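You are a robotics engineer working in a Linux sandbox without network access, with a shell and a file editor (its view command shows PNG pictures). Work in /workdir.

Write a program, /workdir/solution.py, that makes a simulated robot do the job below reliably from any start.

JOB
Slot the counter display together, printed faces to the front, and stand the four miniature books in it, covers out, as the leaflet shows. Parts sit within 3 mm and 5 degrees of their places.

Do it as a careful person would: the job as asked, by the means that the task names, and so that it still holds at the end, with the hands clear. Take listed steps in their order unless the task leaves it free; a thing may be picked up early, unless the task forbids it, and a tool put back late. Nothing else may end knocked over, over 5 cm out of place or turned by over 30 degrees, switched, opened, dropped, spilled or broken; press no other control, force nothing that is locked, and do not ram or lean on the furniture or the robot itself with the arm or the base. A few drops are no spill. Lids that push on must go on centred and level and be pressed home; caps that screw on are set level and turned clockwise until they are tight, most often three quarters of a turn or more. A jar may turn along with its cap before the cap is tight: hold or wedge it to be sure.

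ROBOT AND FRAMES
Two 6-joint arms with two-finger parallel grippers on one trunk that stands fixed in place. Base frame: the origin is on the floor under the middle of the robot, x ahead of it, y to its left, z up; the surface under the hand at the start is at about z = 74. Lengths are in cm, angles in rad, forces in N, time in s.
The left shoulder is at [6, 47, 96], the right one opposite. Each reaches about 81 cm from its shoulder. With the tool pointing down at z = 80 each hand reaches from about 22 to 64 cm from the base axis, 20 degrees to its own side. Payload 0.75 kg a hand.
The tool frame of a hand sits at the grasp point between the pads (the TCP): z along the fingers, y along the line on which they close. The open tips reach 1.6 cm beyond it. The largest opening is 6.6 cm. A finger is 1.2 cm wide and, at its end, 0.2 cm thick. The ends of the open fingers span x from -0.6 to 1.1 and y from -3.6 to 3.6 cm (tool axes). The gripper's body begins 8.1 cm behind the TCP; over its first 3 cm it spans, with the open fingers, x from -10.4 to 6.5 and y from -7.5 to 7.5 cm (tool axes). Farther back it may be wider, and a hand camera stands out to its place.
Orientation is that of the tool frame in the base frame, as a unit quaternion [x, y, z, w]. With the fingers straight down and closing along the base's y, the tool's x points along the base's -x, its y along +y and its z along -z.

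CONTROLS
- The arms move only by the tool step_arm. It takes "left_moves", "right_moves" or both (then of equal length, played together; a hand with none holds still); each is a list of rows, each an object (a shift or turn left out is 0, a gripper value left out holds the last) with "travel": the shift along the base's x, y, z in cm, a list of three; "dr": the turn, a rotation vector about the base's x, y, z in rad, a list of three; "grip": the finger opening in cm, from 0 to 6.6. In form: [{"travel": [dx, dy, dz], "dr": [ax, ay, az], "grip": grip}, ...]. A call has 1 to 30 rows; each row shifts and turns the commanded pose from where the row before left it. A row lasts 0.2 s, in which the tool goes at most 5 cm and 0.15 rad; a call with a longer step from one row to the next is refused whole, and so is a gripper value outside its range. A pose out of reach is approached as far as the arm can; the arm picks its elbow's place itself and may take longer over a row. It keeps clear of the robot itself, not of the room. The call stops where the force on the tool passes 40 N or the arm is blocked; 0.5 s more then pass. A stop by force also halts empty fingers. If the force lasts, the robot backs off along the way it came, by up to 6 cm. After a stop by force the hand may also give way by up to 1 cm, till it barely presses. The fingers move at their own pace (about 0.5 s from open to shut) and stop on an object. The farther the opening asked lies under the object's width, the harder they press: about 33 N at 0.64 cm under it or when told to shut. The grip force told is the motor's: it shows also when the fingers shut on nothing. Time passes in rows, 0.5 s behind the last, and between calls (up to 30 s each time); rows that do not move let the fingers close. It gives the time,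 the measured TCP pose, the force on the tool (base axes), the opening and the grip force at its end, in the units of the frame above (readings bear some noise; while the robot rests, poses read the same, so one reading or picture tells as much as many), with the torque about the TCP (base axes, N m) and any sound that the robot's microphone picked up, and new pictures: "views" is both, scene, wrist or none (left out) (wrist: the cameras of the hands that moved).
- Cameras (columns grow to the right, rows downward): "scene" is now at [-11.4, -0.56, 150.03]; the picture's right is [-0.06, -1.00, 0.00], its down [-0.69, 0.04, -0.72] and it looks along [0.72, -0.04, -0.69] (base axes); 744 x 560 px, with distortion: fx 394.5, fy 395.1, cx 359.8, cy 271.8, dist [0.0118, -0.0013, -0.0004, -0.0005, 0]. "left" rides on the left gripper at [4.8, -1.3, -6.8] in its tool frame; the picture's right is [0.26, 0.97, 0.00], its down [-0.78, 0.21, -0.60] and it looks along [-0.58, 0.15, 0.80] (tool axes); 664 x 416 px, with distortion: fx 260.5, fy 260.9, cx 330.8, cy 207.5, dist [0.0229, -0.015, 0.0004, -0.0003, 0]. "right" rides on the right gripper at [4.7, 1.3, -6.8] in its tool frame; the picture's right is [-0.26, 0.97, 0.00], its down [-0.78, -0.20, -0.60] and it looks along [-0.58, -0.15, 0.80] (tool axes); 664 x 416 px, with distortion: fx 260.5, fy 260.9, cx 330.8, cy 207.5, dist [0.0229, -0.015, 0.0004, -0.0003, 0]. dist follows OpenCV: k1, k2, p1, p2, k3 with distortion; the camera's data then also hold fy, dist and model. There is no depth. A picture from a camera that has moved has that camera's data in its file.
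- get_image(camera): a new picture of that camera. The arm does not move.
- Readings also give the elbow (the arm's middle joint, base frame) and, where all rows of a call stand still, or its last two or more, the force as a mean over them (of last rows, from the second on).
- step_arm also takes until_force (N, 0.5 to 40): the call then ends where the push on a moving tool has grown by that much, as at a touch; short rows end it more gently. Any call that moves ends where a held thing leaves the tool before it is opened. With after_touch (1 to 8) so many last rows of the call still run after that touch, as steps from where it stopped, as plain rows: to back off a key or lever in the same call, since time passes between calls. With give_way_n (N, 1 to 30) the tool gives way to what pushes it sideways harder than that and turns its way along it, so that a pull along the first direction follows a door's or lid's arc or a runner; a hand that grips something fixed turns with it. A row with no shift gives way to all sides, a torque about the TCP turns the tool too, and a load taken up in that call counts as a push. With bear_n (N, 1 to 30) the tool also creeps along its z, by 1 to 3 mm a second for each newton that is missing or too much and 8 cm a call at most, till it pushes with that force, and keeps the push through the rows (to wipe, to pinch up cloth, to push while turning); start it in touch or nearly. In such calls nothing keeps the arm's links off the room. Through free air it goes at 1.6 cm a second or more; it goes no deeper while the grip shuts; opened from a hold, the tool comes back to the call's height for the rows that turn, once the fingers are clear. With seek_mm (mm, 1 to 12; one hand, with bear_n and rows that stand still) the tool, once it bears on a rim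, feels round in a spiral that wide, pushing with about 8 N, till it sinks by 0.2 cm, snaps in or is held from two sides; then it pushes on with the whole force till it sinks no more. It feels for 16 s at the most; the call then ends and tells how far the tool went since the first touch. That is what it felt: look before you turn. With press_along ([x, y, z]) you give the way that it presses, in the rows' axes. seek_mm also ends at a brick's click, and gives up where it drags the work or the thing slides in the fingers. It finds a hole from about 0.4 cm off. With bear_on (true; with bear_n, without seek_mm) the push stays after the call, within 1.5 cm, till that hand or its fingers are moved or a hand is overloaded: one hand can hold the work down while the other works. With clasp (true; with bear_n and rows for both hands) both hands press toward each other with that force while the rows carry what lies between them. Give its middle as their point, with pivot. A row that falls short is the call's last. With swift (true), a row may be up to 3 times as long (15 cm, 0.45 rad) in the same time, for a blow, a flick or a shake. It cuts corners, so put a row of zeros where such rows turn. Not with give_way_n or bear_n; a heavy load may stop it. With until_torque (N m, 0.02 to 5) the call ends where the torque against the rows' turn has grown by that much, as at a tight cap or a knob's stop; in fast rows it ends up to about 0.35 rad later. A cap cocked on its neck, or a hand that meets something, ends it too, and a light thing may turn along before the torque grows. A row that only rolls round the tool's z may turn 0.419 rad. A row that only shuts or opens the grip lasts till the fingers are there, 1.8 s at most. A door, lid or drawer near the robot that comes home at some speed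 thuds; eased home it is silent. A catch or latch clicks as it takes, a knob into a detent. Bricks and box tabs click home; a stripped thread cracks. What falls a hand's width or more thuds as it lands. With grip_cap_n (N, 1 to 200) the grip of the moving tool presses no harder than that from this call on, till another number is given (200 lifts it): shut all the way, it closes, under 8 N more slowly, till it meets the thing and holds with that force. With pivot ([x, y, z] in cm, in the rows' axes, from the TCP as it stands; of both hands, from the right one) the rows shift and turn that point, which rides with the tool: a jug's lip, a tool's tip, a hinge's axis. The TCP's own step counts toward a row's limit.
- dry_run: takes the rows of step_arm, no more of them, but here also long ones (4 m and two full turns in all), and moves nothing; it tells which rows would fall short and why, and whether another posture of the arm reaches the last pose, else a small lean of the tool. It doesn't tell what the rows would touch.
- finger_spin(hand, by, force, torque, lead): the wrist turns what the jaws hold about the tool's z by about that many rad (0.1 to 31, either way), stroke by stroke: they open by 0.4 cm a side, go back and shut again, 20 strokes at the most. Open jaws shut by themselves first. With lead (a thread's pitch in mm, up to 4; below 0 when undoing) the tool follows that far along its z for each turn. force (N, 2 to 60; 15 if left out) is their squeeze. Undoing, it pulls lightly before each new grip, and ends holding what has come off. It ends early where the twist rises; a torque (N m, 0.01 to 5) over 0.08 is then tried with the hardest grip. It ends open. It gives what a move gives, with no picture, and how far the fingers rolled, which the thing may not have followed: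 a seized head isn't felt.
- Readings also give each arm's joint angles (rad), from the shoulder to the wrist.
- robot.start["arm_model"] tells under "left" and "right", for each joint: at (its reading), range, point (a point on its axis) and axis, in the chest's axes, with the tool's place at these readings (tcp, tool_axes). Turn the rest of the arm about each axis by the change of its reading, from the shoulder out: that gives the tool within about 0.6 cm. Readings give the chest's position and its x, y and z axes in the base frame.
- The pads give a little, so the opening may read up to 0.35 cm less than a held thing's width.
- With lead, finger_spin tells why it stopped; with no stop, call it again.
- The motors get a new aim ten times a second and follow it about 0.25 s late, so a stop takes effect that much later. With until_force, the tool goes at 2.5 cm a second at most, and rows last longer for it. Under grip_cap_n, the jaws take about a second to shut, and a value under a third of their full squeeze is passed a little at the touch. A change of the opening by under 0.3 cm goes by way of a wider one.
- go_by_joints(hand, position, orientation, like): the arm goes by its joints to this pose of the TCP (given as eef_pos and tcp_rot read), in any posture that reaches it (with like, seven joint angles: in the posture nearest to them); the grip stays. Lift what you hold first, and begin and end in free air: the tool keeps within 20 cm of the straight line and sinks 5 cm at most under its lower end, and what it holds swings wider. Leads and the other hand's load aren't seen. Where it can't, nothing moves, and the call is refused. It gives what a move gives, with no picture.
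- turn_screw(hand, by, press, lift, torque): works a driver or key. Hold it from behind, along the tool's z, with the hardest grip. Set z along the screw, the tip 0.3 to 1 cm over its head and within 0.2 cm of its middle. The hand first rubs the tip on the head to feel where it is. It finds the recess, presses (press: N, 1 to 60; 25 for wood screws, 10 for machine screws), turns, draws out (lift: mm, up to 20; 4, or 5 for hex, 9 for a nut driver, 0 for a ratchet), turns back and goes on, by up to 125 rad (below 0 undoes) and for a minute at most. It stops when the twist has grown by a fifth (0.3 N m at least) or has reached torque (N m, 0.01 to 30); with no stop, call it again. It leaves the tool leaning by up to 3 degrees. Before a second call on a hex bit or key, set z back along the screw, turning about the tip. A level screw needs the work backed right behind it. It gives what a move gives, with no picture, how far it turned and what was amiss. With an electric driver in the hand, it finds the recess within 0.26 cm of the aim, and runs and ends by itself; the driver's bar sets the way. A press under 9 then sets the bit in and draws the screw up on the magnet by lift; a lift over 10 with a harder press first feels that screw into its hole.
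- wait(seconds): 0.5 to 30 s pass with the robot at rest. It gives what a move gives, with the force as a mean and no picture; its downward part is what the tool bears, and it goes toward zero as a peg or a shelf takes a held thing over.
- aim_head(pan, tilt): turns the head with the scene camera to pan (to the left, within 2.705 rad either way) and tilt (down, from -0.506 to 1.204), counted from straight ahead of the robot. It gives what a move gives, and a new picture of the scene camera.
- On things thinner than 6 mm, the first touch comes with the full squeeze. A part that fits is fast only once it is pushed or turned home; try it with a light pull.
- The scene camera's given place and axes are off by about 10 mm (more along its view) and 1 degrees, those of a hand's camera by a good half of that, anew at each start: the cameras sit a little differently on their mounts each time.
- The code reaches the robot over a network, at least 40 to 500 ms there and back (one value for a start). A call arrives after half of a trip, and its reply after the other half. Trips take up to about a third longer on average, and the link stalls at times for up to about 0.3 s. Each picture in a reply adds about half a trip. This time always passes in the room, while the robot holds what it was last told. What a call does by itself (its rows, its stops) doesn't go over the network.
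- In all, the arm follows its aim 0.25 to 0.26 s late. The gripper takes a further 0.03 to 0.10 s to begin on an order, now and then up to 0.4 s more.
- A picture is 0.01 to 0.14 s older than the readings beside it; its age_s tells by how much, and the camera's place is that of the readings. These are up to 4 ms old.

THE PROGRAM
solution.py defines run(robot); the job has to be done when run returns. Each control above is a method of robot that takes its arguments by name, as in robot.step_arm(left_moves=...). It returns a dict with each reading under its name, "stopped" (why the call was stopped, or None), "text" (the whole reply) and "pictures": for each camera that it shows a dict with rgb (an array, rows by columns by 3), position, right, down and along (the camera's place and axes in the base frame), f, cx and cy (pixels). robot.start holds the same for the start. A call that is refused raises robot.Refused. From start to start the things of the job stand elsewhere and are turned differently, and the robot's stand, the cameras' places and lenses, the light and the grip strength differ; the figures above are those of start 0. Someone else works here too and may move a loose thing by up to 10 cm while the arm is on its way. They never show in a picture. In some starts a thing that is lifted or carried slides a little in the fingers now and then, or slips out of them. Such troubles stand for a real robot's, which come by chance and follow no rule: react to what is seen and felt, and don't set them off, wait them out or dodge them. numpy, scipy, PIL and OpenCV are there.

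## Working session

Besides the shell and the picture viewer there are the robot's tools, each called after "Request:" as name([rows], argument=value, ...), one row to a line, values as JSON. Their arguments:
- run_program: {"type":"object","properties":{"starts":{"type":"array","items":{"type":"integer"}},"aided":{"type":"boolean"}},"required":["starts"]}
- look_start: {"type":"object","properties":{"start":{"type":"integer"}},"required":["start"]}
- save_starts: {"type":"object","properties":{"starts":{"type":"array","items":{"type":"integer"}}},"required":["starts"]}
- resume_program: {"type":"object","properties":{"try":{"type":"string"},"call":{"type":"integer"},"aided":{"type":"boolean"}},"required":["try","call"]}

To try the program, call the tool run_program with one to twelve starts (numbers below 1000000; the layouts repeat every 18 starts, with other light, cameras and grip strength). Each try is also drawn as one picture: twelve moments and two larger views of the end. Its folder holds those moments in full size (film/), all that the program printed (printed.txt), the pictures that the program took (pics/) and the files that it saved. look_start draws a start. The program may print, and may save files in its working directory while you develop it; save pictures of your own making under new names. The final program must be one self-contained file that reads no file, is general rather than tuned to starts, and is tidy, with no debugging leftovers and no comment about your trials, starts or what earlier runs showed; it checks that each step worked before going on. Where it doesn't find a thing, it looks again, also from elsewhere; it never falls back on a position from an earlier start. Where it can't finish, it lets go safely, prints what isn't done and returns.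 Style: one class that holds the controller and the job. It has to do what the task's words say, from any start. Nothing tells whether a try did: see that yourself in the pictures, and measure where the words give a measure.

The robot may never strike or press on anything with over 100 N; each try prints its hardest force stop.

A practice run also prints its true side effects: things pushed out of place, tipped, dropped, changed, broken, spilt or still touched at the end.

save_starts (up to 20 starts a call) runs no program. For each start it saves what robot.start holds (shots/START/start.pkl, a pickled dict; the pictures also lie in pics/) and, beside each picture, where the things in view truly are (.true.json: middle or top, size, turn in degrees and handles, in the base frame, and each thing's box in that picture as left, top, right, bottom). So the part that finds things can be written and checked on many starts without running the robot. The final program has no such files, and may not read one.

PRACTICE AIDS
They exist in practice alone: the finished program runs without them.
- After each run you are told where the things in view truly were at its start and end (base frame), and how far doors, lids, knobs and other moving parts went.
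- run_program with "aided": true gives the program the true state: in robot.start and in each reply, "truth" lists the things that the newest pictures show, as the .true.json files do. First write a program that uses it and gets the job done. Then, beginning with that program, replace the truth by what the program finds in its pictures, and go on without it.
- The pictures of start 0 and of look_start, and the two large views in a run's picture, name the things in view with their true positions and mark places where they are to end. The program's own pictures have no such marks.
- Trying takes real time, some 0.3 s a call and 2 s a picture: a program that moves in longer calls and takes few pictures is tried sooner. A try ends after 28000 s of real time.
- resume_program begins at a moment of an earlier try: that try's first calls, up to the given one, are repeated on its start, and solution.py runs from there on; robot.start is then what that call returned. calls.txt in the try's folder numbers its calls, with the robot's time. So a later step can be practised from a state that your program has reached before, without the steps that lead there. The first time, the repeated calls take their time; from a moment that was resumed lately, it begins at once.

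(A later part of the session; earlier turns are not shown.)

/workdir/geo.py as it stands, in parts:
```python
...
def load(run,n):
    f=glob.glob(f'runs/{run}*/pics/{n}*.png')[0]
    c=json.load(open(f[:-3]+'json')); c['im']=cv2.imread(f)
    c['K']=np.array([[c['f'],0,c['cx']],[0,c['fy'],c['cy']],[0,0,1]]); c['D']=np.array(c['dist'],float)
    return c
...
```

```bash
cd /workdir && cat src/d_arm.py src/e_search.py src/f_plan.py
```

```text
# ---------------------------------------------------------------- arms

MOTORS = [0, 1, 3, 4, 5, 6]


def forward(arm, angles):
    """The tool's poses, and the poses of the six links, for rows of joint angles."""
    angles = np.atleast_2d(angles)
    pose, links = np.eye(4), []
    for axis, point, angle in zip(arm.axes, arm.points, angles.T):
        step = np.tile(np.eye(4), (len(angle), 1, 1))
        step[:, :3, :3] = Rotation.from_rotvec(np.outer(angle, axis)).as_matrix()
        step[:, :3, 3] = point - step[:, :3, :3] @ point
        pose = pose @ step
        links.append(pose)
    return pose @ arm.tool, links


def make_arm(model, chest):
    """The arm's geometry with all joints at zero."""
    axes = np.array(model["axis"], float)[MOTORS]
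    tool = shift(*np.add(model["tcp"], chest))
    tool[:3, :3] = Rotation.from_matrix(np.transpose(model["tool_axes"])).as_matrix()
    arm = Record(axes=axes / np.linalg.norm(axes, axis=1, keepdims=True), tool=tool,
                 points=np.array(model["point"], float)[MOTORS] + chest)
    tools, links = forward(arm, -np.array(model["at"])[MOTORS])
    return Record(tool=tools[0], limits=np.array(model["range"])[MOTORS],
                  axes=np.array([link[0, :3, :3] @ axis for link, axis in zip(links, arm.axes)]),
                  points=np.array([carry(link[0], point) for link, point in zip(links, arm.points)]))


def backward(arm, poses):
    """Joint angles for poses of the tool, and how far (cm) they are from any limit."""
    poses = np.reshape(poses, (-1, 4, 4))
    shoulder, elbow, wrist = arm.points[[1, 2, 4]]
    ahead = np.append((wrist - shoulder)[:2], 0) / np.hypot(*(wrist - shoulder)[:2])
    left = np.cross([0, 0, 1], ahead)
    upper, fore = (complex(part @ ahead, part[2]) for part in (elbow - shoulder, wrist - elbow))
    to = poses[:, :3] @ np.append(carry(inverse(arm.tool), wrist), 1) - shoulder
    far = np.linalg.norm(to, axis=1)
    bend = -np.arccos(np.clip((far ** 2 - abs(upper) ** 2 - abs(fore) ** 2) / (2 * abs(upper * fore)), -1, 1))
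    rise = np.arcsin(to[:, 2] / far) - np.angle(abs(upper) + abs(fore) * np.exp(1j * bend))
    angles = np.zeros((len(poses), 6))
    angles[:, 0] = np.arctan2(to @ left, to @ ahead) * np.sign(arm.axes[0, 2])
    angles[:, 1] = (np.angle(upper) - rise) * np.sign(arm.axes[1] @ left)
    angles[:, 2] = (np.angle(fore / upper) - bend) * np.sign(arm.axes[2] @ left)
    basis = np.c_[np.cross(arm.axes[4], arm.axes[3]), arm.axes[4], arm.axes[3]]
    rest = basis.T @ forward(arm, angles)[1][2][:, :3, :3].transpose(0, 2, 1) @ poses[:, :3, :3] @ arm.tool[:3, :3].T @ basis
    angles[:, 3] = np.arctan2(rest[:, 1, 2], rest[:, 0, 2])
    angles[:, 4] = np.arccos(np.clip(rest[:, 2, 2], -1, 1))
    angles[:, 5] = np.arctan2(rest[:, 2, 1], -rest[:, 2, 0]) * np.sign(arm.axes[5] @ arm.axes[3])
    low = np.maximum(arm.limits[:, 0], [-9, -9, -9, -1.9, 0.2, -9])
    high = np.minimum(arm.limits[:, 1], [9, 9, 9, 1.9, 9, 9])
    room = 25 * np.minimum(angles - low, high - angles).min(1)
    return angles, np.minimum(room, abs(upper) + abs(fore) - far)


def jacobian(arm, angles):
    """How the tool shifts and turns, in the base's axes, with each joint."""
    tools, links = forward(arm, angles)
    axes = np.array([link[0, :3, :3] @ axis for link, axis in zip(links, arm.axes)])
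    points = np.array([carry(link[0], point) for link, point in zip(links, arm.points)])
    return np.vstack([np.cross(axes, tools[0, :3, 3] - points).T, axes.T])


def difference(pose, other):
    """The shift and turn, in the base's axes, that take the other pose to this one."""
    return np.concatenate([pose[:3, 3] - other[:3, 3], rotvec(pose[:3, :3] @ other[:3, :3].T)])


def displaced(poses, six):
    """Poses shifted, and turned about their own origins, in the base's axes."""
    poses = np.array(poses)
    poses[..., :3, :3] = twist(six)[:3, :3] @ poses[..., :3, :3]
    poses[..., :3, 3] += six[:3]
    return poses


def line(start, end, pace):
    """Poses along a straight line, its start left out, at most pace (cm) apart."""
    six = difference(end, start)
    count = int(max(np.linalg.norm(six[:3]), 25 * np.linalg.norm(six[3:])) / pace) + 1
    return np.array([displaced(start, six * (step + 1) / count) for step in range(count)])


def limb_boxes(arm, angles):
    """Boxes, as pose and two corners, around the upper arm and the forearm."""
    links = forward(arm, angles)[1]
    boxes = []
    for link, start, end, thick in ((1, 1, 2, 5.0), (2, 2, 4, 3.5)):
        along = arm.points[end] - arm.points[start]
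        length = np.linalg.norm(along)
        pose = shift(*arm.points[start])
        pose[:3, :3] = np.c_[along / length, arm.axes[1], np.cross(along / length, arm.axes[1])]
        boxes.append((links[link][0] @ pose, np.array([-3, -4, -thick]), np.array([length + 2, 4, thick])))
    return boxes


def box_corners(box):
    pose, low, high = box
    return carry(pose, corners(*zip(low, high)))


def box_distance(points, box):
    """How far points lie outside a box; below zero inside."""
    pose, low, high = box
    beyond = np.abs((points - carry(pose, (low + high) / 2)) @ pose[:3, :3]) - (high - low) / 2
    return np.linalg.norm(np.maximum(beyond, 0), axis=-1) + np.minimum(beyond.max(-1), 0)


def box_skin(low, high, pitch):
    """Points all over the faces of a box."""
    points = corners(*(np.linspace(a, b, int((b - a) / pitch) + 2) for a, b in zip(low, high)))
    return points[np.any(np.isclose(points, low) | np.isclose(points, high), axis=1)]


# ---------------------------------------------------------------- searching

def likeness(colours, want):
    """From 0 to 1, how well colours go with an expected one."""
    slack = 0.035 + 0.22 * np.hypot(want[1], want[2])
    return np.exp(-0.5 * (((colours - want) / [0.5, slack, slack]) ** 2).sum(-1))


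def paint_map(view, paint, up):
    """For each pixel, what speaks for or against a face with this paint."""
    if (paint, up) not in view.maps:
        alike = likeness(view.colours, np.array(paint) - [SHADE * (1 - up), 0, 0])
        bare = np.exp(-0.5 * (view.colours[..., 1:] ** 2).sum(2) / 0.035 ** 2)
        worth = 0.35 if paint == PAINTS["pages"] else 1.0
        score = worth * np.minimum(1.5 * alike, 1) - (1 - alike) * (0.2 + 0.8 * bare)
        view.maps[paint, up] = np.pad(np.where(view.hidden, 0, score), 1).astype(np.float32)
    return view.maps[paint, up]


def skin(pieces, count):
    """Points spread over shapes at their poses, with their normals and paints."""
    quads = np.vstack([carry(pose, shape.quads) for shape, pose in pieces])
    normals = np.vstack([shape.normals @ pose[:3, :3].T for shape, pose in pieces])
    paints = np.vstack([shape.paints for shape, _ in pieces])
    areas = np.concatenate([shape.areas for shape, _ in pieces])
    face = np.searchsorted(np.cumsum(areas), (np.arange(count) + 0.5) / count * areas.sum())
    u, v = (np.outer([0.7549, 0.5698], np.arange(count)) % 1)[..., None]
    a, b, c, d = quads[face].transpose(1, 0, 2)
    return (a + u * (b - a)) * (1 - v) + (d + u * (c - d)) * v, normals[face], paints[face]


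def colour_match(view, camera, surface, stance, spots):
    """How well a picture shows a surface's colours, in this stance, at each of the spots."""
    points, normals, paints = surface
    normals, back = normals @ stance[:3, :3].T, inverse(camera)
    kinds, kind = np.unique(np.c_[paints, normals[:, 2] > 0.6], axis=0, return_inverse=True)
    total = np.zeros(len(spots))
    for number, (*paint, up) in enumerate(kinds):
        chosen = (kind.ravel() == number) & (normals[:, 2] > -0.6)
        seen = (carry(back, spots)[:, None] + carry(stance, points[chosen]) @ camera[:3, :3]).astype(np.float32)
        weight = -np.einsum("spi,pi->sp", seen, normals[chosen] @ camera[:3, :3]) / np.linalg.norm(seen, axis=2)
        pixels = seen[..., :2] / np.maximum(seen[..., 2:], 0.1) * view.focal + view.centre + 1.5
        column, row = np.clip(pixels, 0, view.size + 1).astype(int).transpose(2, 0, 1)
        total += (paint_map(view, tuple(paint), up)[row, column] * np.maximum(weight, 0)).sum(1)
    return 4 * total / len(points)


def search(frames, views, pieces, stances, xs, ys, height):
    """The best few places for a group of shapes, as matches and poses.

    Each of the stances is tried all over the ranges of x and y, raised by what
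    the function height gives for the ground there."""
    surface = skin(pieces, 240 * min(len(pieces), 2))
    shape = pieces[0][0]
    pitch = min(1.2, np.sort(shape.high - shape.low)[1] / 8)

    def matches(spots, stances):
        spots[:, 2] = height(spots)
        return np.array([sum(colour_match(view, placed(frames, view.camera), surface, stance, spots) for view in views)
                         for stance in stances]) / len(views)

    spots = corners(np.arange(*xs, 3 * pitch), np.arange(*ys, 3 * pitch), [0])
    spots = spots[np.argsort(-matches(spots, stances[::max(1, len(stances) // 4)]).max(0))[:16]]
    spots = (spots[:, None] + corners([-pitch, 0, pitch], [-pitch, 0, pitch], [0])).reshape(-1, 3)
    match = matches(spots, stances)
    best = []
    for stance, spot in zip(*np.unravel_index(np.argsort(-match, axis=None)[:400], match.shape)):
        pose = shift(*spots[spot]) @ stances[stance]
        box = carry(pose, corners(*zip(shape.low, shape.high)))
        if len(best) < 4 and all(np.linalg.norm(box[:, None] - other, axis=2).min(1).max() > 2 * pitch for *_, other in best):
            best.append((match[stance, spot], pose, box))
    return [entry[:2] for entry in best]


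def facing_vote(frames, view, name):
    """Above zero where a thing's marks show it as it is, below where it is half a turn off."""
    camera = placed(frames, view.camera)
    bodies = {key: (part.shape, inverse(camera) @ placed(frames, key)) for key, part in frames.items() if part.shape}
    spots, normal, *paints = frames[name].shape.marks
    vote = 0.0
    for sign, pose in ((1, bodies[name][1]), (-1, bodies[name][1] @ turn(z=180))):
        points = carry(pose, spots)
        pixels = project(view, points)
        open_by = -(pose[:3, :3] @ normal) @ points.T / (points ** 2).sum(1) * view.focal[0]
        shown = (within(view, pixels, 3) & (points[:, 2] > 2) & (open_by > 1.2)
                 & (lookup(view.hidden, pixels[:, None])[:, 0] == 0))
        if shown.any():
            points, pixels = points[shown], pixels[shown]
            clear = cast(bodies.values(), camera, points / points[:, 2:])[0] > points[:, 2] - 0.1
            colours = lookup(view.colours, pixels[:, None])[:, 0]
            first, second = (np.linalg.norm((colours - tone(paint, 0)) * [LIGHT, 1, 1], axis=1) for paint in paints)
            leaning = (second - first) / (first + second)
            vote += sign * (leaning * clear * np.minimum(open_by[shown] / 3, 2)).sum() / len(spots)
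    return vote


# ---------------------------------------------------------------- the display

DOWN = turn(y=180)
TIP = 1.73
SIDES = ("left side", "right side")
CROSSES = ("back", "middle", "lip")
CARDS = SIDES + CROSSES + ("header",)
HOLDERS = ("side holder", "cross holder")
ORDER = SIDES + ("step",) + CROSSES + ("header",) + BOOKS

# Where the cards wait, in their holder's axes.
RACKS = {
    "left side": ("side holder", shift(3.5, 6, BOARD) @ turn(z=90)),
    "right side": ("side holder", shift(-3.5, 6, BOARD) @ turn(z=90)),
    "lip": ("cross holder", shift(0, -13, BOARD)),
    "header": ("cross holder", shift(0, 0.5, BOARD)),
    "middle": ("cross holder", shift(0, 6.8, BOARD)),
    "back": ("cross holder", shift(0, 12.2, BOARD)),
}

# Where the leaflet puts each part, in the plinth's axes.
SEATS = {
    "left side": shift(-7.5, 0, 0.6) @ turn(z=90), "right side": shift(7.5, 0, 0.6) @ turn(z=90),
    "step": shift(0, 1.5, 2), "back": shift(0, 3.8, 2), "middle": shift(0, -0.8, 2), "lip": shift(0, -4.55, 2),
    "header": shift(0, 3.8, 17),
    "red": shift(-3.6, 1.5, 8), "green": shift(3.6, 1.5, 8),
    "yellow": shift(-3.6, -2.67, 2), "blue": shift(3.6, -2.67, 2),
}

# How high over its seat each part first meets another one.
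ENTRIES = {"left side": 1.4, "right side": 1.4, "step": 13.4, "back": 14.0, "middle": 7.95, "lip": 3.6,
           "header": 2.0, "red": 2.8, "green": 2.8, "yellow": 3.6, "blue": 3.6}

# How far poses may be off before a picture is looked at.
HAND_DOUBT = spread(0.25, 0.25, 0.25, 0.6, 0.6, 0.6)
STAND_DOUBT = spread(0.35, 0.35, 0.01, 0.03, 0.03, 1.3)
SMALL_DOUBT = spread(0.4, 0.4, 0.02, 0.1, 0.1, 4)
RACK_DOUBT = spread(0.3, 0.06, 0.02, 2.5, 0.1, 0.5)
SEAT_DOUBT = spread(0.08, 0.03, 0.05, 1.5, 0.2, 0.2)
HOLD_DOUBT = spread(0.25, 0.05, 0.25, 1.5, 2.5, 1.5)


def pinch(tip, tilt, flip, lean=0.0, across=0.0):
    """The tool's pose on a part, with the fingertips at tip.

    The fingers close along the part's y, turned by across about z.  tilt takes
    the hand to the side in the fingers' plane, and lean takes it out of that plane."""
    return shift(*tip) @ turn(z=across) @ turn(x=lean) @ turn(y=tilt) @ DOWN @ turn(z=180 * flip) @ shift(z=-TIP)


def grasps(name, shape):
    """The ways to hold a part, each with a cost."""
    top = shape.high[2]
    ways = []
    for flip in (0, 1):
        if name in SIDES:
            ways += [(abs(tilt) / 25 + flip / 2, pinch((3.2 - tilt / 80, 0, 11.2), tilt, flip)) for tilt in range(-50, 11, 10)]
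        elif name in BOOKS:
            ways += [(abs(tilt - 35) / 20 + flip / 4, pinch((0, 0.1, top - 1.5), tilt, flip, across=-90)) for tilt in (25, 35, 45, 55)]
        elif name == "step":
            ways += [(abs(tilt) / 25 + abs(x) / 3, pinch((x, 0, top - 1.7), tilt, flip, across=across))
                     for tilt in (0, 12, 24) for x in (0, -2) for across in (0, 180)]
        else:
            ways += [(tilt / 30 + x / 3 + lean / 3 + flip / 4, pinch((x, 0, top - min(2.2, top - 2)), tilt, flip, lean))
                     for tilt in range(0, 61, 15) for x in (0, 3) for lean in (0, 5)]
    return ways


def finger_skin(gap):
    """Points along the fingers' edges, in the tool's axes."""
    points = []
    for sign in (1, -1):
        blade, root = finger_points(gap, sign)
        share = np.linspace(0, 1, 7)[:, None, None]
        points += [(blade[:4] * (1 - share) + blade[[4, 6, 5, 7]] * share).reshape(-1, 3), root]
    return np.vstack(points)


HAND_SKIN = np.vstack([box_skin(low, high, 2.2) for low, high in HAND_BOXES])


def clearance(poses, points, boxes):
    """For each pose, how near points that ride on it come to the boxes or the table."""
    poses = np.reshape(poses, (-1, 4, 4))
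    spots = (points @ poses[:, :3, :3].transpose(0, 2, 1) + poses[:, None, :3, 3]).astype(np.float32)
    middles = spots.mean(1)
    radius = np.linalg.norm(spots[0] - middles[0], axis=1).max()
    least = np.minimum(spots[..., 2].min(1) - TABLE_Z, 6.0)
    for box in boxes:
        near = box_distance(middles, box) < radius + least
        if near.any():
            least[near] = np.minimum(least[near], box_distance(spots[near], box).min(1))
    return least


def joint_line(arm, start, end, pace):
    """Joint angles along a straight line in joint space, eased at both ends, its start left out."""
    poses = forward(arm, np.linspace(start, end, 7))[0]
    steps = np.abs([difference(b, a) for a, b in zip(poses, poses[1:])])
    length = 6 * max(np.linalg.norm(steps[:, :3], axis=1).max(), 28 * np.linalg.norm(steps[:, 3:], axis=1).max())
    count = int(max(length, 20 * np.abs(end - start).max()) / pace) + 3
    speeds = np.minimum(np.minimum(np.arange(count), np.arange(count)[::-1]) * 0.4 + 0.3, 1)
    return start + np.outer(np.cumsum(speeds) / speeds.sum(), end - start)
```

```bash
cd /workdir && cat src/g_core.py; cat dev.py sheet.py mk.sh
```

```text
# ---------------------------------------------------------------- the robot at work

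# Half of the span in which friction holds each joint, and each joint's usual sag (rad).
PLAY = np.array([3.5, 8.5, 7.0, 2.5, 2.8, 3.0]) / 1000
SAG = np.array([0, -12, -6, 0, 0, 0]) / 1000
OPEN = 6.6
PLATFORM = (np.eye(4), np.array([-40, -70, 0]), np.array([16, 70, 79]))


class Assembler:
    """Drives the two arms and does the job.  A step that fails raises RuntimeError."""

    def __init__(self, robot):
        self.robot = robot
        self.shapes = make_shapes()
        self.frames, self.hands, self.lenses = {}, {}, {}
        self.votes = dict.fromkeys(("plinth",) + BOOKS, 0.0)
        self.done = []
        start = robot.start
        for name in HANDS:
            angles = np.array(start[name + "_joint angles"])[MOTORS]
            self.hands[name] = Record(
                name=name, eye=name + " eye", hold=name + " hold", side=1 if name == "left" else -1,
                arm=make_arm(start["arm_model"][name], start["chest position"]), held=None,
                aim=angles + SAG, sag=SAG.copy(), offsets=np.zeros(9), rest=np.zeros(6),
                doubt=np.diag(np.append(np.array([0.7, 0.8, 0.9, 1.4, 1.6, 1.8]) * DEG, [0.2] * 3) ** 2))
            read = shift(*start[name + "_eef_pos"])
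            read[:3, :3] = Rotation.from_quat(start[name + "_tcp_rot"]).as_matrix()
            self.frames[name] = frame(read)
            self.frames[name + " eye"] = frame(inverse(read) @ camera_pose(start["pictures"][name]), name)
            self.frames[name + " hold"] = frame(np.eye(4), name)
        self.note(start)

    # ------------------------------------------------------------ where the hands are

    def other(self, hand):
        return self.hands["right" if hand.name == "left" else "left"]

    def note(self, reply):
        """Takes over the readings of a reply."""
        for hand in self.hands.values():
            hand.angles = np.array(reply[hand.name + "_joint angles"])[MOTORS]
            hand.gap = reply[hand.name + "_finger_gap"]
            self.frames[hand.name].pose = self.tool_at(hand, hand.angles)[0]
        return reply

    def pose(self, name):
        return placed(self.frames, name)

    def tool_at(self, hand, angles):
        """Where the tool truly is when the joints read these angles."""
        return displaced(forward(hand.arm, angles + hand.offsets[:6])[0], hand.rest + np.append(hand.offsets[6:], [0] * 3))

    def angles_for(self, hand, poses):
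        angles, room = backward(hand.arm, displaced(poses, -hand.rest - np.append(hand.offsets[6:], [0] * 3)))
        return angles - hand.offsets[:6], room

    def learn_offsets(self, hand, sigma):
        """Explains the tool's pose, as a picture gave it, by offsets of the joints and the shoulder."""
        seen, hand.rest = self.frames[hand.name].pose, np.zeros(6)
        slopes = np.c_[jacobian(hand.arm, hand.angles), np.eye(6, 3)]
        noise = np.diag(spread(0.15, 0.15, 0.15, 0.35, 0.35, 0.35) ** 2 + np.repeat(sigma.reshape(2, 3).max(1), 3) ** 2)
        gain = hand.doubt @ slopes.T @ np.linalg.inv(slopes @ hand.doubt @ slopes.T + noise)
        hand.offsets = hand.offsets + gain @ difference(seen, self.tool_at(hand, hand.angles)[0])
        hand.doubt = 1.03 * (hand.doubt - gain @ slopes @ hand.doubt)
        hand.rest = difference(seen, self.tool_at(hand, hand.angles)[0])

    # ------------------------------------------------------------ moving

    def play(self, hand, path, gap=None, free=True):
        """Takes the joints through these angles, aiming past them by their friction and sag.

        In free air, the sag is learnt anew from where the joints come to rest."""
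        before = hand.angles
        slack = np.clip(hand.aim - before - hand.sag, -PLAY, PLAY)
        aims = [hand.aim]
        for step, angles in zip(np.diff([before, *path], axis=0), path):
            slack = np.clip(slack + step * PLAY / 0.001, -PLAY, PLAY)
            aims.append(angles + hand.sag + slack)
        self.send(hand, aims, gap)
        if free:
            lag = hand.aim - hand.angles
            slid = (np.abs(slack) > 0.99 * PLAY) & (np.abs(hand.angles - before) > 0.002)
            hand.sag = np.clip(np.where(slid, (hand.sag + lag - slack) / 2, hand.sag), lag - PLAY, lag + PLAY)

    def send(self, hand, aims, gap=None):
        poses = forward(hand.arm, aims)[0]
        rows = []
        for six in map(difference, poses[1:], poses):
            count = int(max(np.linalg.norm(six[:3]) / 4.8, np.linalg.norm(six[3:]) / 0.145)) + 1
            row = {"travel": (six[:3] / count).tolist(), "dr": (six[3:] / count).tolist()}
            rows += [row if gap is None else dict(row, grip=gap)] * count
        hand.aim = aims[-1]
        for first in range(0, len(rows), 30):
            reply = self.note(self.robot.step_arm(**{hand.name + "_moves": rows[first:first + 30]}))
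            if reply["stopped"] or any("out of reach" in key for key in reply):
                hand.aim = hand.angles + hand.sag
            if reply["stopped"]:
                raise RuntimeError(f"the {hand.name} arm was stopped: {reply['stopped']}")

    def set_gap(self, hand, gap):
        self.note(self.robot.step_arm(**{hand.name + "_moves": [{"grip": gap}]}))

    def relax(self, hand):
        """Lets the arm press no more on what it touches."""
        self.send(hand, [hand.aim, hand.angles + hand.sag])

    def follow(self, hand, poses, gap=None, free=True):
        angles, room = self.angles_for(hand, poses)
        if room.min() < -0.1 or np.abs(np.diff([hand.angles, *angles], axis=0)).max() > 1.0:
            raise RuntimeError(f"the {hand.name} hand cannot reach")
        self.play(hand, angles, gap, free)

    def slide(self, hand, pose, pace=1.0, gap=None, free=True):
        """Moves the tool along a straight line, by pace (cm) a row, and ends gently."""
        poses = line(self.pose(hand.name), pose, pace)
        last = poses[-2] if len(poses) > 1 else self.pose(hand.name)
        self.follow(hand, [*poses[:-1], displaced(last, 0.7 * difference(pose, last)), pose], gap, free)

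    def miss(self, hand, pose, points, axes):
        """How far points of the tool are from where they would be at this pose, along these axes."""
        return np.abs((carry(self.pose(hand.name), points) - carry(pose, points)) @ axes[:3, :3]).max(0)

    def settle(self, hand, pose, slack, points=((0, 0, TIP),), axes=None, tries=8):
        """Corrects the arm till points of the tool are within slack of where they belong."""
        for _ in range(tries):
            if np.all(self.miss(hand, pose, points, pose if axes is None else axes) <= slack):
                return True
            self.slide(hand, pose, 0.5)
        return False

    # ------------------------------------------------------------ planning

    def boxes(self, names):
        return [(self.pose(name), low, high) for name in names for low, high in self.frames[name].shape.boxes]

    def things(self, *but):
        """The names of what stands about, apart from what is held."""
        held = [hand.held for hand in self.hands.values()]
        return [name for name, part in self.frames.items() if part.shape and name not in held + list(but)]

    def arm_boxes(self, hand, angles=None):
        angles = hand.angles if angles is None else angles
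        tool, wide = self.tool_at(hand, angles)[0], hand.gap / 2
        fingers = [((-1.7, -wide - 1.5, -2.5), (1.7, wide + 1.5, TIP)), ((-2.7, -wide - 3, -8.1), (3, wide + 3, -2.5))]
        boxes = [(tool, *np.array(box)) for box in [*HAND_BOXES, *fingers]] + limb_boxes(hand.arm, angles)
        if hand.held:
            part = tool @ inverse(self.pose(hand.name)) @ self.pose(hand.held)
            boxes.append((part, self.shapes[hand.held].low, self.shapes[hand.held].high))
        return boxes

    def room_along(self, hand, angles, boxes):
        """How near the hand, its load and its forearm come to the boxes at each row of angles."""
        points = [HAND_SKIN, finger_skin(hand.gap)]
        if hand.held:
            points.append(carry(inverse(self.pose(hand.name)) @ self.pose(hand.held), self.shapes[hand.held].rim))
        forearm = np.linspace(hand.arm.points[2], hand.arm.points[4], 8)
        return np.minimum(clearance(self.tool_at(hand, angles), np.vstack(points), boxes),
                          clearance(forward(hand.arm, angles)[1][2], forearm, boxes) - 3.5)

    def route(self, hand, goal):
        """A path of joint angles to the goal that keeps clear of everything, or None."""
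        boxes = self.boxes(self.things()) + self.arm_boxes(self.other(hand)) + [PLATFORM]
        ends = np.array([hand.angles, goal])
        tight = self.room_along(hand, ends, boxes)
        spots = self.tool_at(hand, ends)[:, :3, 3]
        if tight[1] < 0.2:
            return None
        known = {}

        def leg(start, end):
            key = start.tobytes() + end.tobytes()
            if key not in known:
                angles = joint_line(hand.arm, start, end, 1.5)
                away = np.linalg.norm(self.tool_at(hand, angles)[:, None, :3, 3] - spots, axis=2)
                need = np.minimum((tight - 0.25 + 0.25 * away).min(1), 2.4)
                known[key] = np.all(self.room_along(hand, angles, boxes) >= need)
            return known[key]

        def around(angles):
            tool = self.tool_at(hand, angles)[0]
            home = np.append(hand.arm.points[1, :2] - tool[:2, 3], 0)
            home /= np.linalg.norm(home)
            moves = [np.array([0, 0, up]) + home * back for up, back in
                     ((4, 0), (9, 0), (15, 0), (5, 4), (10, 5), (15, 7), (20, 12), (8, 12), (25, 18))]
            moves += [-tool[:3, 2] * back for back in (5, 11)]
            angles, room = self.angles_for(hand, [shift(*move) @ tool for move in moves])
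            return [[]] + [[row] for row in angles[room > 0.5]]

        ways = [[ends[0], *a, *middle, *b, goal] for a in around(ends[0]) for b in around(goal)
                for middle in ([], [np.array([0.3, -0.35, 1.5, 0, 1.5, (ends[0, 5] + goal[5]) / 2])])]
        ways.sort(key=lambda way: np.linalg.norm(np.diff(way, axis=0) * [4, 4, 3, 1, 1.5, 1], axis=1).sum() + 0.1 * len(way))
        for way in ways:
            legs = list(zip(way, way[1:]))
            if all(leg(*pair) for pair in [legs[0], legs[-1]] + legs[1:-1]):
                return np.vstack([joint_line(hand.arm, *pair, 2.4 if hand.held else 3.6) for pair in legs])
        return None

    def travel(self, hand, pose, gap=None, make_room=True):
        """Takes the tool to a pose through free air.  The other hand gives way if it has to."""
        angles, room = self.angles_for(hand, pose)
        if room[0] < 0:
            raise RuntimeError(f"the {hand.name} hand cannot reach")
        path = self.route(hand, angles[0])
        if path is None and make_room and not self.other(hand).held:
            self.park(self.other(hand), False)
            path = self.route(hand, angles[0])
        if path is None:
            raise RuntimeError(f"the {hand.name} hand finds no free way")
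        self.play(hand, path, gap)

    def park(self, hand, make_room=True):
        """Takes a hand out to the side, from where it looks at the table's middle."""
        pose = shift(29, 42 * hand.side, 102) @ turn(z=-45 * hand.side) @ turn(y=-14) @ DOWN
        if np.abs(difference(pose, self.pose(hand.name))[:3]).max() > 2:
            self.travel(hand, pose, OPEN, make_room)

    # ------------------------------------------------------------ looking

    def mask(self, view, camera, own=None, tools=None):
        """Marks where the robot hides things in a view."""
        hulls = []
        for hand in self.hands.values():
            tool, angles = (tools or {}).get(hand.name, (self.pose(hand.name), hand.angles))
            hulls += [carry(tool, part) for sign in (1, -1) for part in finger_points(hand.gap, sign)]
            if hand.name != own:
                hulls += [box_corners(box) for box in [(tool, *box) for box in HAND_BOXES] + limb_boxes(hand.arm, angles)]
        view.hidden = cv2.dilate(hull_mask(view, [carry(inverse(camera), hull) for hull in hulls]), np.ones((7, 7)))

    def look(self, *cameras):
        views = []
        for camera in cameras:
            picture = self.note(self.robot.get_image(camera=camera))["pictures"][camera]
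            view = develop(picture)
            if camera == "scene":
                view.camera, view.aside = camera, 1.5
                self.frames.setdefault(camera, frame(camera_pose(picture)))
            else:
                view.camera, view.aside, view.gap = camera + " eye", 2.0, self.hands[camera].gap
            self.mask(view, self.pose(view.camera), camera)
            self.lenses[camera] = Record(size=view.size, focal=view.focal, centre=view.centre, dist=view.dist)
            views.append(view)
        return views

    def doubt(self, name):
        """How far a thing may be from where it was last seen."""
        parent = self.frames[name].parent
        if name in CARDS and parent:
            return RACK_DOUBT if parent in HOLDERS else SEAT_DOUBT
        return STAND_DOUBT if name in HOLDERS + ("plinth",) else SMALL_DOUBT

    def refit(self, views, names, scale=1.0, cameras=1.0, doubts=None):
        """Fits the hands that took the views, and these things, to the pictures.

        Where the first of the things is not borne out, nothing is changed."""
        free = {}
        for view in views:
            if view.camera == "scene":
                free["scene"] = HAND_DOUBT * cameras / 2
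            else:
                free[self.frames[view.camera].parent] = HAND_DOUBT * np.repeat([min(cameras, 1.4), cameras], 3)
        for name in sorted(names, key=lambda name: len(lineage(self.frames, name))):
            holder = self.frames[name].parent
            if holder and holder.endswith("hold"):
                free[holder] = HOLD_DOUBT * scale
            else:
                free[name] = self.doubt(name) * (1 if name in CARDS else scale)
        free.update(doubts or {})
        before = {name: self.frames[name].pose for name in free}
        result = fit(self.frames, views, list(names), free)
        result.shown = lambda name: result.count[name] >= 10 and result.share[name] >= 0.5
        if not result.shown(names[0]):
            for name, pose in before.items():
                self.frames[name].pose = pose
            return result
        for name in free:
            if name in HANDS:
                self.learn_offsets(self.hands[name], result.sigma[name])
        for name in names:
            if name in self.votes and result.shown(name) and name not in self.done:
                self.votes[name] += sum(facing_vote(self.frames, view, name) for view in views)
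                if self.votes[name] < 0:
                    self.frames[name].pose = self.frames[name].pose @ turn(z=180)
                    self.votes[name] *= -1
        return result

    def group(self, name):
        """A thing and all that stands in it."""
        return [name] + [other for other, part in self.frames.items() if part.parent == name]

    def ground(self, spots, *but):
        """The height of the table, or of a holder's board, at these spots."""
        heights = np.full(len(spots), TABLE_Z)
        for holder in HOLDERS:
            if holder in self.frames and holder not in but:
                inside = np.abs(carry(inverse(self.pose(holder)), spots))[:, :2] < self.shapes[holder].high[:2]
                heights[inside.all(1)] += BOARD
        return heights

    def find(self, name, views, xs=(24, 68), ys=(-60, 52)):
        """Searches the views for a thing that stands upright, and tells whether it is there."""
        self.frames.setdefault(name, frame(np.eye(4), None, self.shapes[name]))
        for card, (holder, pose) in RACKS.items():
            if holder == name:
                self.frames.setdefault(card, frame(pose, holder, self.shapes[card]))
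        group = self.group(name)
        pieces = [(self.shapes[part], inverse(self.pose(name)) @ self.pose(part)) for part in group]
        yaws = np.arange(-130, -49, 5) if name in HOLDERS else np.arange(0, 180 if len(group) == 1 and name not in BOOKS else 360, 12)
        found = search(self.frames, views, pieces, np.array([turn(z=yaw) for yaw in yaws]), xs, ys,
                       lambda spots: self.ground(spots, name))
        boxes = self.boxes([other for other in self.things(*group) if other in RACKS])
        first, best = {part: self.frames[part].pose for part in group}, (0.55, None)
        for match, pose in found:
            if match < 0.6 * found[0][0] or clearance(shift(z=0.5) @ pose, self.shapes[name].rim, boxes)[0] < 0:
                continue
            self.frames[name].pose = pose
            free = {part: self.doubt(part) * (2.5 if part == name else 1) for part in group}
            free[name][2:5] = 0
            result = fit(self.frames, views, group, free)
            merit = result.share[name] + 0.5 * match
            if result.count[name] >= 8 and merit > best[0]:
                best = merit, {part: self.frames[part].pose for part in group}
            for part in group:
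                self.frames[part].pose = first[part]
        for part, pose in (best[1] or {}).items():
            self.frames[part].pose = pose
        if name in self.votes and len(group) == 1:
            self.votes[name] = 0.0
        return best[1] is not None

    def watch(self, hand, points, azimuth, elevation=38, distance=23, busy=()):
        """Takes a hand to where its camera sees these points, as nearly as may be from the given side.

        busy are joint angles that the other arm is going to pass through."""
        other, lens = self.other(hand), self.lenses[hand.name]
        eye, middle = self.frames[hand.eye].pose, np.mean(points, 0)
        sight = eye[:3, :3] @ [0, -0.16, 0.987]
        ways = [(abs(swing) / 22 + abs(rise) / 12 + more / 5 + abs(bank) / 25,
                 turn(z=azimuth + 180 + swing) @ turn(y=elevation + rise - 90) @ turn(z=bank), distance + more)
                for swing in range(-100, 101, 20) for rise in (-12, 0, 12, 24) for more in (0, 4, 9, 15) for bank in (-30, 0, 30)]
        ways.sort(key=lambda way: way[0])
        upright = np.eye(4)
        upright[:3, :3] = Rotation.align_vectors([[0, 0, -1], [0, 1, 0]], [sight, [0, 1, 0]], [100, 1])[0].as_matrix()
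        poses = np.array([shift(*middle) @ facing @ upright @ shift(*(-eye[:3, 3] - sight * far)) for _, facing, far in ways])
        angles, room = self.angles_for(hand, poses)
        fixed = self.boxes(self.things()) + [PLATFORM]
        moving = [box for row in [other.angles, *busy] for box in self.arm_boxes(other, row)] if len(busy) else []
        chosen = np.flatnonzero(room > 1.5)[:160]
        chosen = chosen[np.minimum(self.room_along(hand, angles[chosen], fixed) + 0.5, self.room_along(hand, angles[chosen], moving)) > 3]
        costs = []
        for number in chosen[:30]:
            camera = poses[number] @ eye
            self.mask(lens, camera, hand.name, {hand.name: (poses[number], angles[number])})
            seen = carry(inverse(camera), points)
            bodies = [(self.frames[name].shape, inverse(camera) @ self.pose(name)) for name in self.things()]
            pixels = project(lens, seen)
            shown = (within(lens, pixels, 12) & (lookup(lens.hidden, pixels[:, None])[:, 0] == 0)
                     & (cast(bodies, camera, seen / seen[:, 2:])[0] > seen[:, 2] - 1))
            costs.append(ways[number][0] + 7 * (1 - shown.mean()))
        if not costs:
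            raise RuntimeError(f"the {hand.name} hand finds no place to look from")
        best = poses[chosen[np.argmin(costs)]]
        if np.abs(difference(best, self.pose(hand.name)) * [1, 1, 1, 20, 20, 20]).max() > 2:
            self.travel(hand, best, OPEN)

    # ------------------------------------------------------------ taking stock

    def survey(self):
        """Finds everything, and how the cameras truly sit."""
        self.note(self.robot.aim_head(pan=0.0, tilt=0.85))
        for hand in self.hands.values():
            here = self.pose(hand.name)
            self.slide(hand, shift(-2, 3 * hand.side, max(0, 102 - here[2, 3])) @ here, 2, OPEN)
        for hand in self.hands.values():
            self.park(hand)
        scene, *views = self.look("scene", *HANDS)
        for hand, view in zip(self.hands.values(), views):
            result = fit(self.frames, [view], [hand.name], {hand.eye: spread(0.5, 0.5, 0.5, 0.45, 0.45, 0.45)}, (1, 0.4, 0.15))
            if result.share[hand.name] < 0.6:
                raise RuntimeError(f"the {hand.name} camera does not show its fingers")
            self.mask(view, self.pose(hand.eye), hand.name)
        large = HOLDERS + ("plinth",)
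        for name in large:
            if not self.find(name, [scene]):
                raise RuntimeError(f"the {name} is not to be seen")
        everything = list(large + CARDS)
        self.refit([scene], everything, 2, 7)
        for view in views:
            tool = self.frames[view.camera].parent
            fit(self.frames, [view], everything, {tool: spread(1, 1, 0.5, 2, 2, 2)})
        for name in large:
            self.frames[name].pose = self.frames[name].pose
        self.anchor([scene, *views], everything)
        for name in ("step",) + BOOKS:
            if not self.find(name, [scene, *views]):
                raise RuntimeError(f"the {name} is not to be seen")
        self.refit([scene, *views], everything + ["step", *BOOKS])
import glob,pickle,json,time,sys
exec(''.join(open(f).read() for f in sorted(glob.glob('/workdir/src/[a-f]_*.py'))))
from sheet import sheet
np.set_printoptions(precision=2,suppress=True,linewidth=170)
SH=make_shapes()
NAMES={'display plinth':'plinth','front lip':'lip','middle panel':'middle','back panel':'back','card step':'step','header sign':'header','side panel holder':'side holder','cross panel holder':'cross holder'}
def truth_frames(things):
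    fr={};sides=[]
    for t in things:
        n=t['name']
        if 'book' in n: k=n.split()[0]; yaw=t['yaw']+90
        elif n=='side panel': k='right side' if 'left side' in fr else 'left side'; yaw=t['yaw']+90
        elif n in NAMES: k=NAMES[n]; yaw=t['yaw']
        else: continue
        fr[k]=frame(shift(*t['centre'])@turn(z=yaw)@shift(z=-t['size'][2]/2),None,SH[k])
    return fr
def overlay(view,frames,res=None,zoom=2,box=None,wanted=None):
    im=np.clip(view.rgb[...,::-1]*1.3,0,255).astype('u1')
    im[view.hidden>0]=im[view.hidden>0]*0.7+np.array([50,0,0])
    s=measure(frames,view,wanted or [n for n in frames if frames[n].shape],{},np.zeros((0,0)),4)
    x0,y0,x1,y1=box or (0,0,*view.size)
    im=cv2.resize(im[y0:y1,x0:x1],None,fx=zoom,fy=zoom,interpolation=cv2.INTER_CUBIC)
    if s:
        px=(project(view,s.edges.points)-[x0,y0]+.5)*zoom-.5
        f=(s.worth*(np.abs(s.places)<1.3)).max(1)
        for p,w in zip(px,f):
            cv2.circle(im,tuple(np.round(p*16).astype(int)),14,(0,255,0) if w>.3 else (0,255,255) if w>.1 else (0,0,255),-1,shift=4,lineType=cv2.LINE_AA)
    return im
def tool_pose(d,h):
    T=np.eye(4);T[:3,:3]=Rotation.from_quat(d[h+'_tcp_rot']).as_matrix();T[:3,3]=d[h+'_eef_pos'];return T
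def hand_view(d,h,fr,mount=None):
    p=d['pictures'][h]
    v=develop(p);v.camera=h+' eye';v.aside=2.0;v.gap=d[h+'_finger_gap']
    T=tool_pose(d,h); M=inverse(T)@camera_pose(p) if mount is None else mount
    fr[h]=frame(T); fr[h+' eye']=frame(M,h)
    v.hidden=hull_mask(v,[carry(inverse(M),q) for s in(1,-1) for q in finger_points(v.gap,s)])
    return v
def calibrate(d,h):
    fr={};v=hand_view(d,h,fr)
    r=fit(fr,[v],[h],{h+' eye':spread(.5,.5,.5,.45,.45,.45)},rough=(1,.4,.15))
    return fr[h+' eye'].pose,r
def robot_hulls(d,arms,skip=None):
    H=[]
    for h in HANDS:
        q=np.array(d[h+'_joint angles'])[MOTORS]; T=tool_pose(d,h)
        H+=[carry(T,p) for s in(1,-1) for p in finger_points(d[h+'_finger_gap'],s)]
        if h!=skip:
            H+=[box_corners((T,*b)) for b in HAND_BOXES]+[box_corners(b) for b in limb_boxes(arms[h],q)]
    return H
def scene_view(d,fr,arms):
    p=d['pictures']['scene'];v=develop(p);v.camera='scene';v.aside=1.5
    fr['scene']=frame(camera_pose(p))
    v.hidden=cv2.dilate(hull_mask(v,[carry(inverse(fr['scene'].pose),q) for q in robot_hulls(d,arms)]),np.ones((7,7)))
    return v
def get_arms(d): return {h:make_arm(d['arm_model'][h],d['chest position']) for h in HANDS}
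#!/usr/bin/env python3
import sys,cv2,numpy as np
def sheet(ims,cols=2,out='tmp/a.png'):
    h=max(i.shape[0] for i in ims);w=max(i.shape[1] for i in ims)
    ims=[cv2.copyMakeBorder(i,0,h-i.shape[0],0,w-i.shape[1],cv2.BORDER_CONSTANT) for i in ims]
    while len(ims)%cols: ims.append(ims[0]*0)
    cv2.imwrite(out,np.vstack([np.hstack(ims[i:i+cols]) for i in range(0,len(ims),cols)]))
if __name__=='__main__':
    import glob
    out,run=sys.argv[1:3]
    ims=[]
    for n in sys.argv[3:]:
        f=glob.glob(f'runs/{run}*/pics/{n}*.png')[0]
        im=cv2.imread(f); im=np.clip(im*1.3,0,255).astype('u1'); cv2.putText(im,f.split('/')[-1],(5,15),0,.5,(0,255,255)); ims.append(im)
    sheet(ims,out=f'tmp/{out}.png')
#!/bin/bash
cat kin.py explib.py "$1" > solution.py
```

View /workdir/start0/pics/000_scene.png

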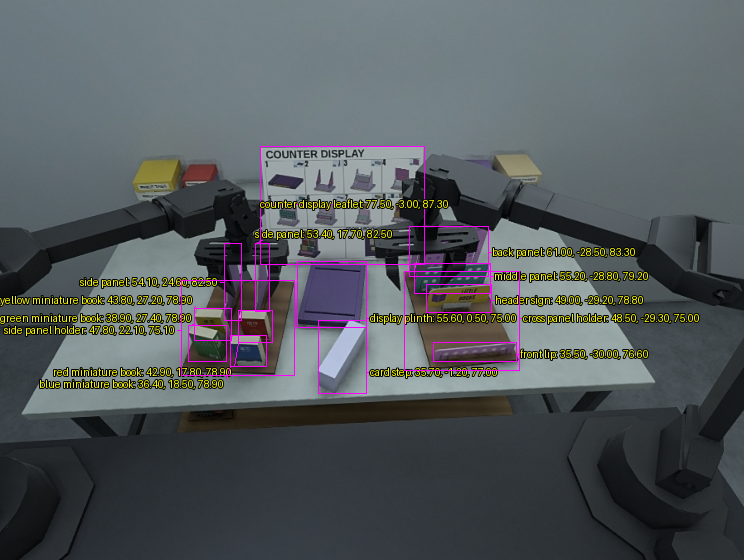

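```bash
cd /workdir && cat t6.py t8.py t10.py t13.py; cat explib.py; ls runs/007*; python3 - <<'E'
import json
t=json.load(open('shots/0/pics/000_scene.true.json'))
print(json.dumps(t)[:1500])
E
```

```text
from dev import *
m,E=pickle.load(open('tmp/fing.pkl','rb'))
for s in range(18):
  d=pickle.load(open(f'shots/{s}/start.pkl','rb'))
  for h in HANDS:
    M0=inverse(tool_pose(d,h))@camera_pose(d['pictures'][h]); e=E[str(s)+h]
    M0[:3,:3]=cv2.Rodrigues(e[3:])[0]@M0[:3,:3]; M0[:3,3]+=e[:3]
    M,r=calibrate(d,h)
    x=untwist(M@inverse(M0))
    print(s,h[0],x[:3],x[3:]/DEG,round(r.share[h],2),end=' | ' if h=='left' else '\n')
print(r.sigma)
from dev import *
out=[]
for s in (1,2,3):
  L=pickle.load(open(f'runs/007_start{s}/log.pkl','rb'))
  th=json.load(open(f'shots/{s}/pics/000_scene.true.json'))['things']
  for h in HANDS:
    M,r=calibrate(L[0],h)
    for d in L:
        if h not in d['pictures']: continue
        fr=truth_frames(th)
        for k in('left side','right side','back','header'): fr.pop(k)
        v=hand_view(d,h,fr,M); T=fr[h].pose.copy()
        W=[n for n in fr if fr[n].shape]
        r=fit(fr,[v],W,{h:spread(.6,.6,.6,3,3,3)})
        n=sum(r.count.values()); sh=sum(r.count[k]*r.share[k] for k in W)/max(n,1)
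        e=np.r_[fr[h].pose[:3,3]-T[:3,3],rotvec(fr[h].pose@inverse(T))/DEG]
        q=np.array(d[h+'_joint angles'])[[0,1,3,4,5,6]]
        out.append((s,h,q,T,fr[h].pose,n,sh,r.sigma[h]))
        if n>150 and sh>.55: print(s,h[0],T[:3,3].round(),q.round(1),e[:3],e[3:].round(1),n,round(sh,2))
pickle.dump(out,open('tmp/kerr.pkl','wb'))
from dev import *
L=pickle.load(open('runs/007_start1/log.pkl','rb'))
arms=get_arms(L[0])
for h in HANDS:
    print(arms[h])
    Q=np.array([np.array(d[h+'_joint angles'])[MOTORS] for d in L]);T=forward(arms[h],Q)[0]
    print(np.abs([difference(t,tool_pose(d,h)) for t,d in zip(T,L)]).max(0)*[1,1,1,1e3,1e3,1e3],np.abs(backward(arms[h],T)[0]-Q).max(0)*1e3,backward(arms[h],T)[1].min())
ims=[]
for s in(0,5):
    d=pickle.load(open(f'shots/{s}/start.pkl','rb'));fr=truth_frames(json.load(open(f'shots/{s}/pics/000_scene.true.json'))['things'])
    v=scene_view(d,fr,get_arms(d));W=[n for n in fr if fr[n].shape]
    r=fit(fr,[v],W,{'scene':spread(1,1,1.5,1,1,1)})
    print({k:(r.count[k],round(r.share[k],2)) for k in W})
    ims.append(overlay(v,fr,box=(60,100,680,420),zoom=2))
sheet(ims,1)
from dev import *
for s in range(18):
    d=pickle.load(open(f'shots/{s}/start.pkl','rb'));arms=get_arms(d)
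    tr=truth_frames(json.load(open(f'shots/{s}/pics/000_scene.true.json'))['things'])
    fr={};v=scene_view(d,fr,arms);cam=fr['scene'].pose;o=[];t=time.time()
    ct=dict(tr,scene=frame(cam));fit(ct,[v],list(tr),{'scene':spread(1,1,1.5,1,1,1)});cam=fr['scene'].pose=ct['scene'].pose
    for n in('side holder','cross holder','plinth','step')+BOOKS:
        yaws=np.arange(-130,-49,5) if 'holder' in n else np.arange(0,180,10) if n not in BOOKS else np.arange(0,360,15)
        ys=(0,50) if n=='side holder' else (-60,-5) if n=='cross holder' else (-55,50)
        kids={'side holder':['left side','right side'],'cross holder':['lip','header','middle','back']}.get(n,[])
        c=search(fr,[v],[(SH[k],inverse(tr[n].pose)@tr[k].pose) for k in [n]+kids],np.array([turn(z=a) for a in yaws]),(24,66),ys,lambda p:tr[n].pose[2,3])
        e=untwist(inverse(tr[n].pose)@c[0][1]);a=wrap(2*e[5]/DEG)/2
        vote=facing_vote(ct,v,n) if SH[n].marks else 0
        o.append('%s %.2f %.1f %.0f'%(n[:3],c[0][0],np.linalg.norm(e[:2]),a)+(' v%.1f'%vote if SH[n].marks else ''))
    print(s,'%.1fs'%(time.time()-t),'|'.join(o))
import numpy as np, pickle, time
from scipy.spatial.transform import Rotation as Rot
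DOWN=np.array([[-1,0,0],[0,1,0],[0,0,-1.]])
def Rz(a): return Rot.from_rotvec([0,0,np.radians(a)]).as_matrix()
def Ry(a): return Rot.from_rotvec([0,np.radians(a),0]).as_matrix()
def Rx(a): return Rot.from_rotvec([np.radians(a),0,0]).as_matrix()
class X:
    def __init__(s,robot):
        s.r=robot; s.last=robot.start; s.log=[]
        s.cmd={h:s.pose(h) for h in('left','right')}
    def pose(s,h):
        return np.array(s.last[h+'_eef_pos'],float),Rot.from_quat(s.last[h+'_tcp_rot']).as_matrix()
    def rec(s,r,tag=''):
        s.last=r
        s.log.append(dict(tag=tag,cmd={h:(c[0].copy(),c[1].copy()) for h,c in s.cmd.items()},**{k:v for k,v in r.items()}))
        return r
    def go(s,h,p=None,R=None,grip=None,step=3.,views='none',hold=0,tag='',**kw):
        p0,R0=s.cmd[h]
        p=p0 if p is None else np.array(p,float); R=R0 if R is None else R
        d=p-p0; w=Rot.from_matrix(R@R0.T).as_rotvec()
        n=max(1,int(np.ceil(max(np.linalg.norm(d)/step,np.linalg.norm(w)/0.12))))
        rows=[dict(travel=list(d/n),dr=list(w/n)) for _ in range(n)]+[dict(travel=[0,0,0]) for _ in range(hold)]
        if grip is not None:
            for r in rows: r['grip']=grip
        while rows:
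            a,rows=rows[:30],rows[30:]
            r=s.r.step_arm(**{h+'_moves':a},views=views if not rows else 'none',**kw)
        s.cmd[h]=(p,R)
        s.rec(r,tag)
        q,Q=s.pose(h)
        print(tag,h,'t',r['time'],'cmd',np.round(p,2),'err',np.round(q-p,2),'rot',np.round(np.degrees(Rot.from_matrix(Q@R.T).as_rotvec()),2),'F',r[h+'_force'],'gap',r[h+'_finger_gap'],r['stopped'])
        return r
    def save(s,name='log.pkl'):
        pickle.dump(s.log,open(name,'wb'))
runs/007_start1:
calls.txt
film
film.png
log.pkl
pics
printed.txt
solution.py

runs/007_start2:
calls.txt
film
film.png
log.pkl
pics
printed.txt
solution.py

runs/007_start3:
calls.txt
film
film.png
log.pkl
pics
printed.txt
solution.py
{"time_s": 0.0, "things": [{"name": "display plinth", "centre": [55.6, 0.5, 75.0], "size": [20.0, 14.6, 2.0], "yaw": 172.0, "tilt": 0, "foot_top_z": [74.0, 76.0], "box": [297, 261, 366, 327]}, {"name": "side panel", "centre": [54.1, 24.6, 82.5], "size": [0.3, 12.0, 15.4], "yaw": -95.0, "tilt": 3, "foot_top_z": [74.8, 90.2], "box": [224, 243, 241, 320]}, {"name": "side panel", "centre": [53.4, 17.7, 82.5], "size": [0.3, 12.0, 15.4], "yaw": -95.0, "tilt": 3, "foot_top_z": [74.8, 90.2], "box": [255, 243, 269, 311]}, {"name": "front lip", "centre": [35.5, -30.0, 76.6], "size": [18.0, 0.3, 3.6], "yaw": -87.0, "tilt": 0, "foot_top_z": [74.8, 78.4], "box": [433, 342, 516, 361]}, {"name": "middle panel", "centre": [55.2, -28.8, 79.2], "size": [18.0, 0.3, 8.8], "yaw": -87.0, "tilt": 0, "foot_top_z": [74.8, 83.6], "box": [414, 263, 490, 293]}, {"name": "back panel", "centre": [61.0, -28.5, 83.3], "size": [18.0, 0.3, 17.0], "yaw": -87.0, "tilt": 3, "foot_top_z": [74.8, 91.8], "box": [409, 226, 488, 276]}, {"name": "card step", "centre": [35.7, -1.2, 77.0], "size": [14.4, 4.0, 6.0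], "yaw": -29.0, "tilt": 0, "foot_top_z": [74.0, 80.0], "box": [318, 320, 366, 393]}, {"name": "header sign", "centre": [49.0, -29.2, 78.8], "size": [15.0, 0.9, 8.0], "yaw": -87.0, "tilt": 0, "foot_top_z": [74.8, 82.8], "box": [426, 284, 491, 312]}, {"name": "red miniature book", "centre": [42.9, 17.8, 78.9], "size": [2.2, 5.6, 8.2], "yaw": 175.0, "tilt": 0, "foot_top_z": [74.8, 83.0], "box": [238, 310, 272, 342
```

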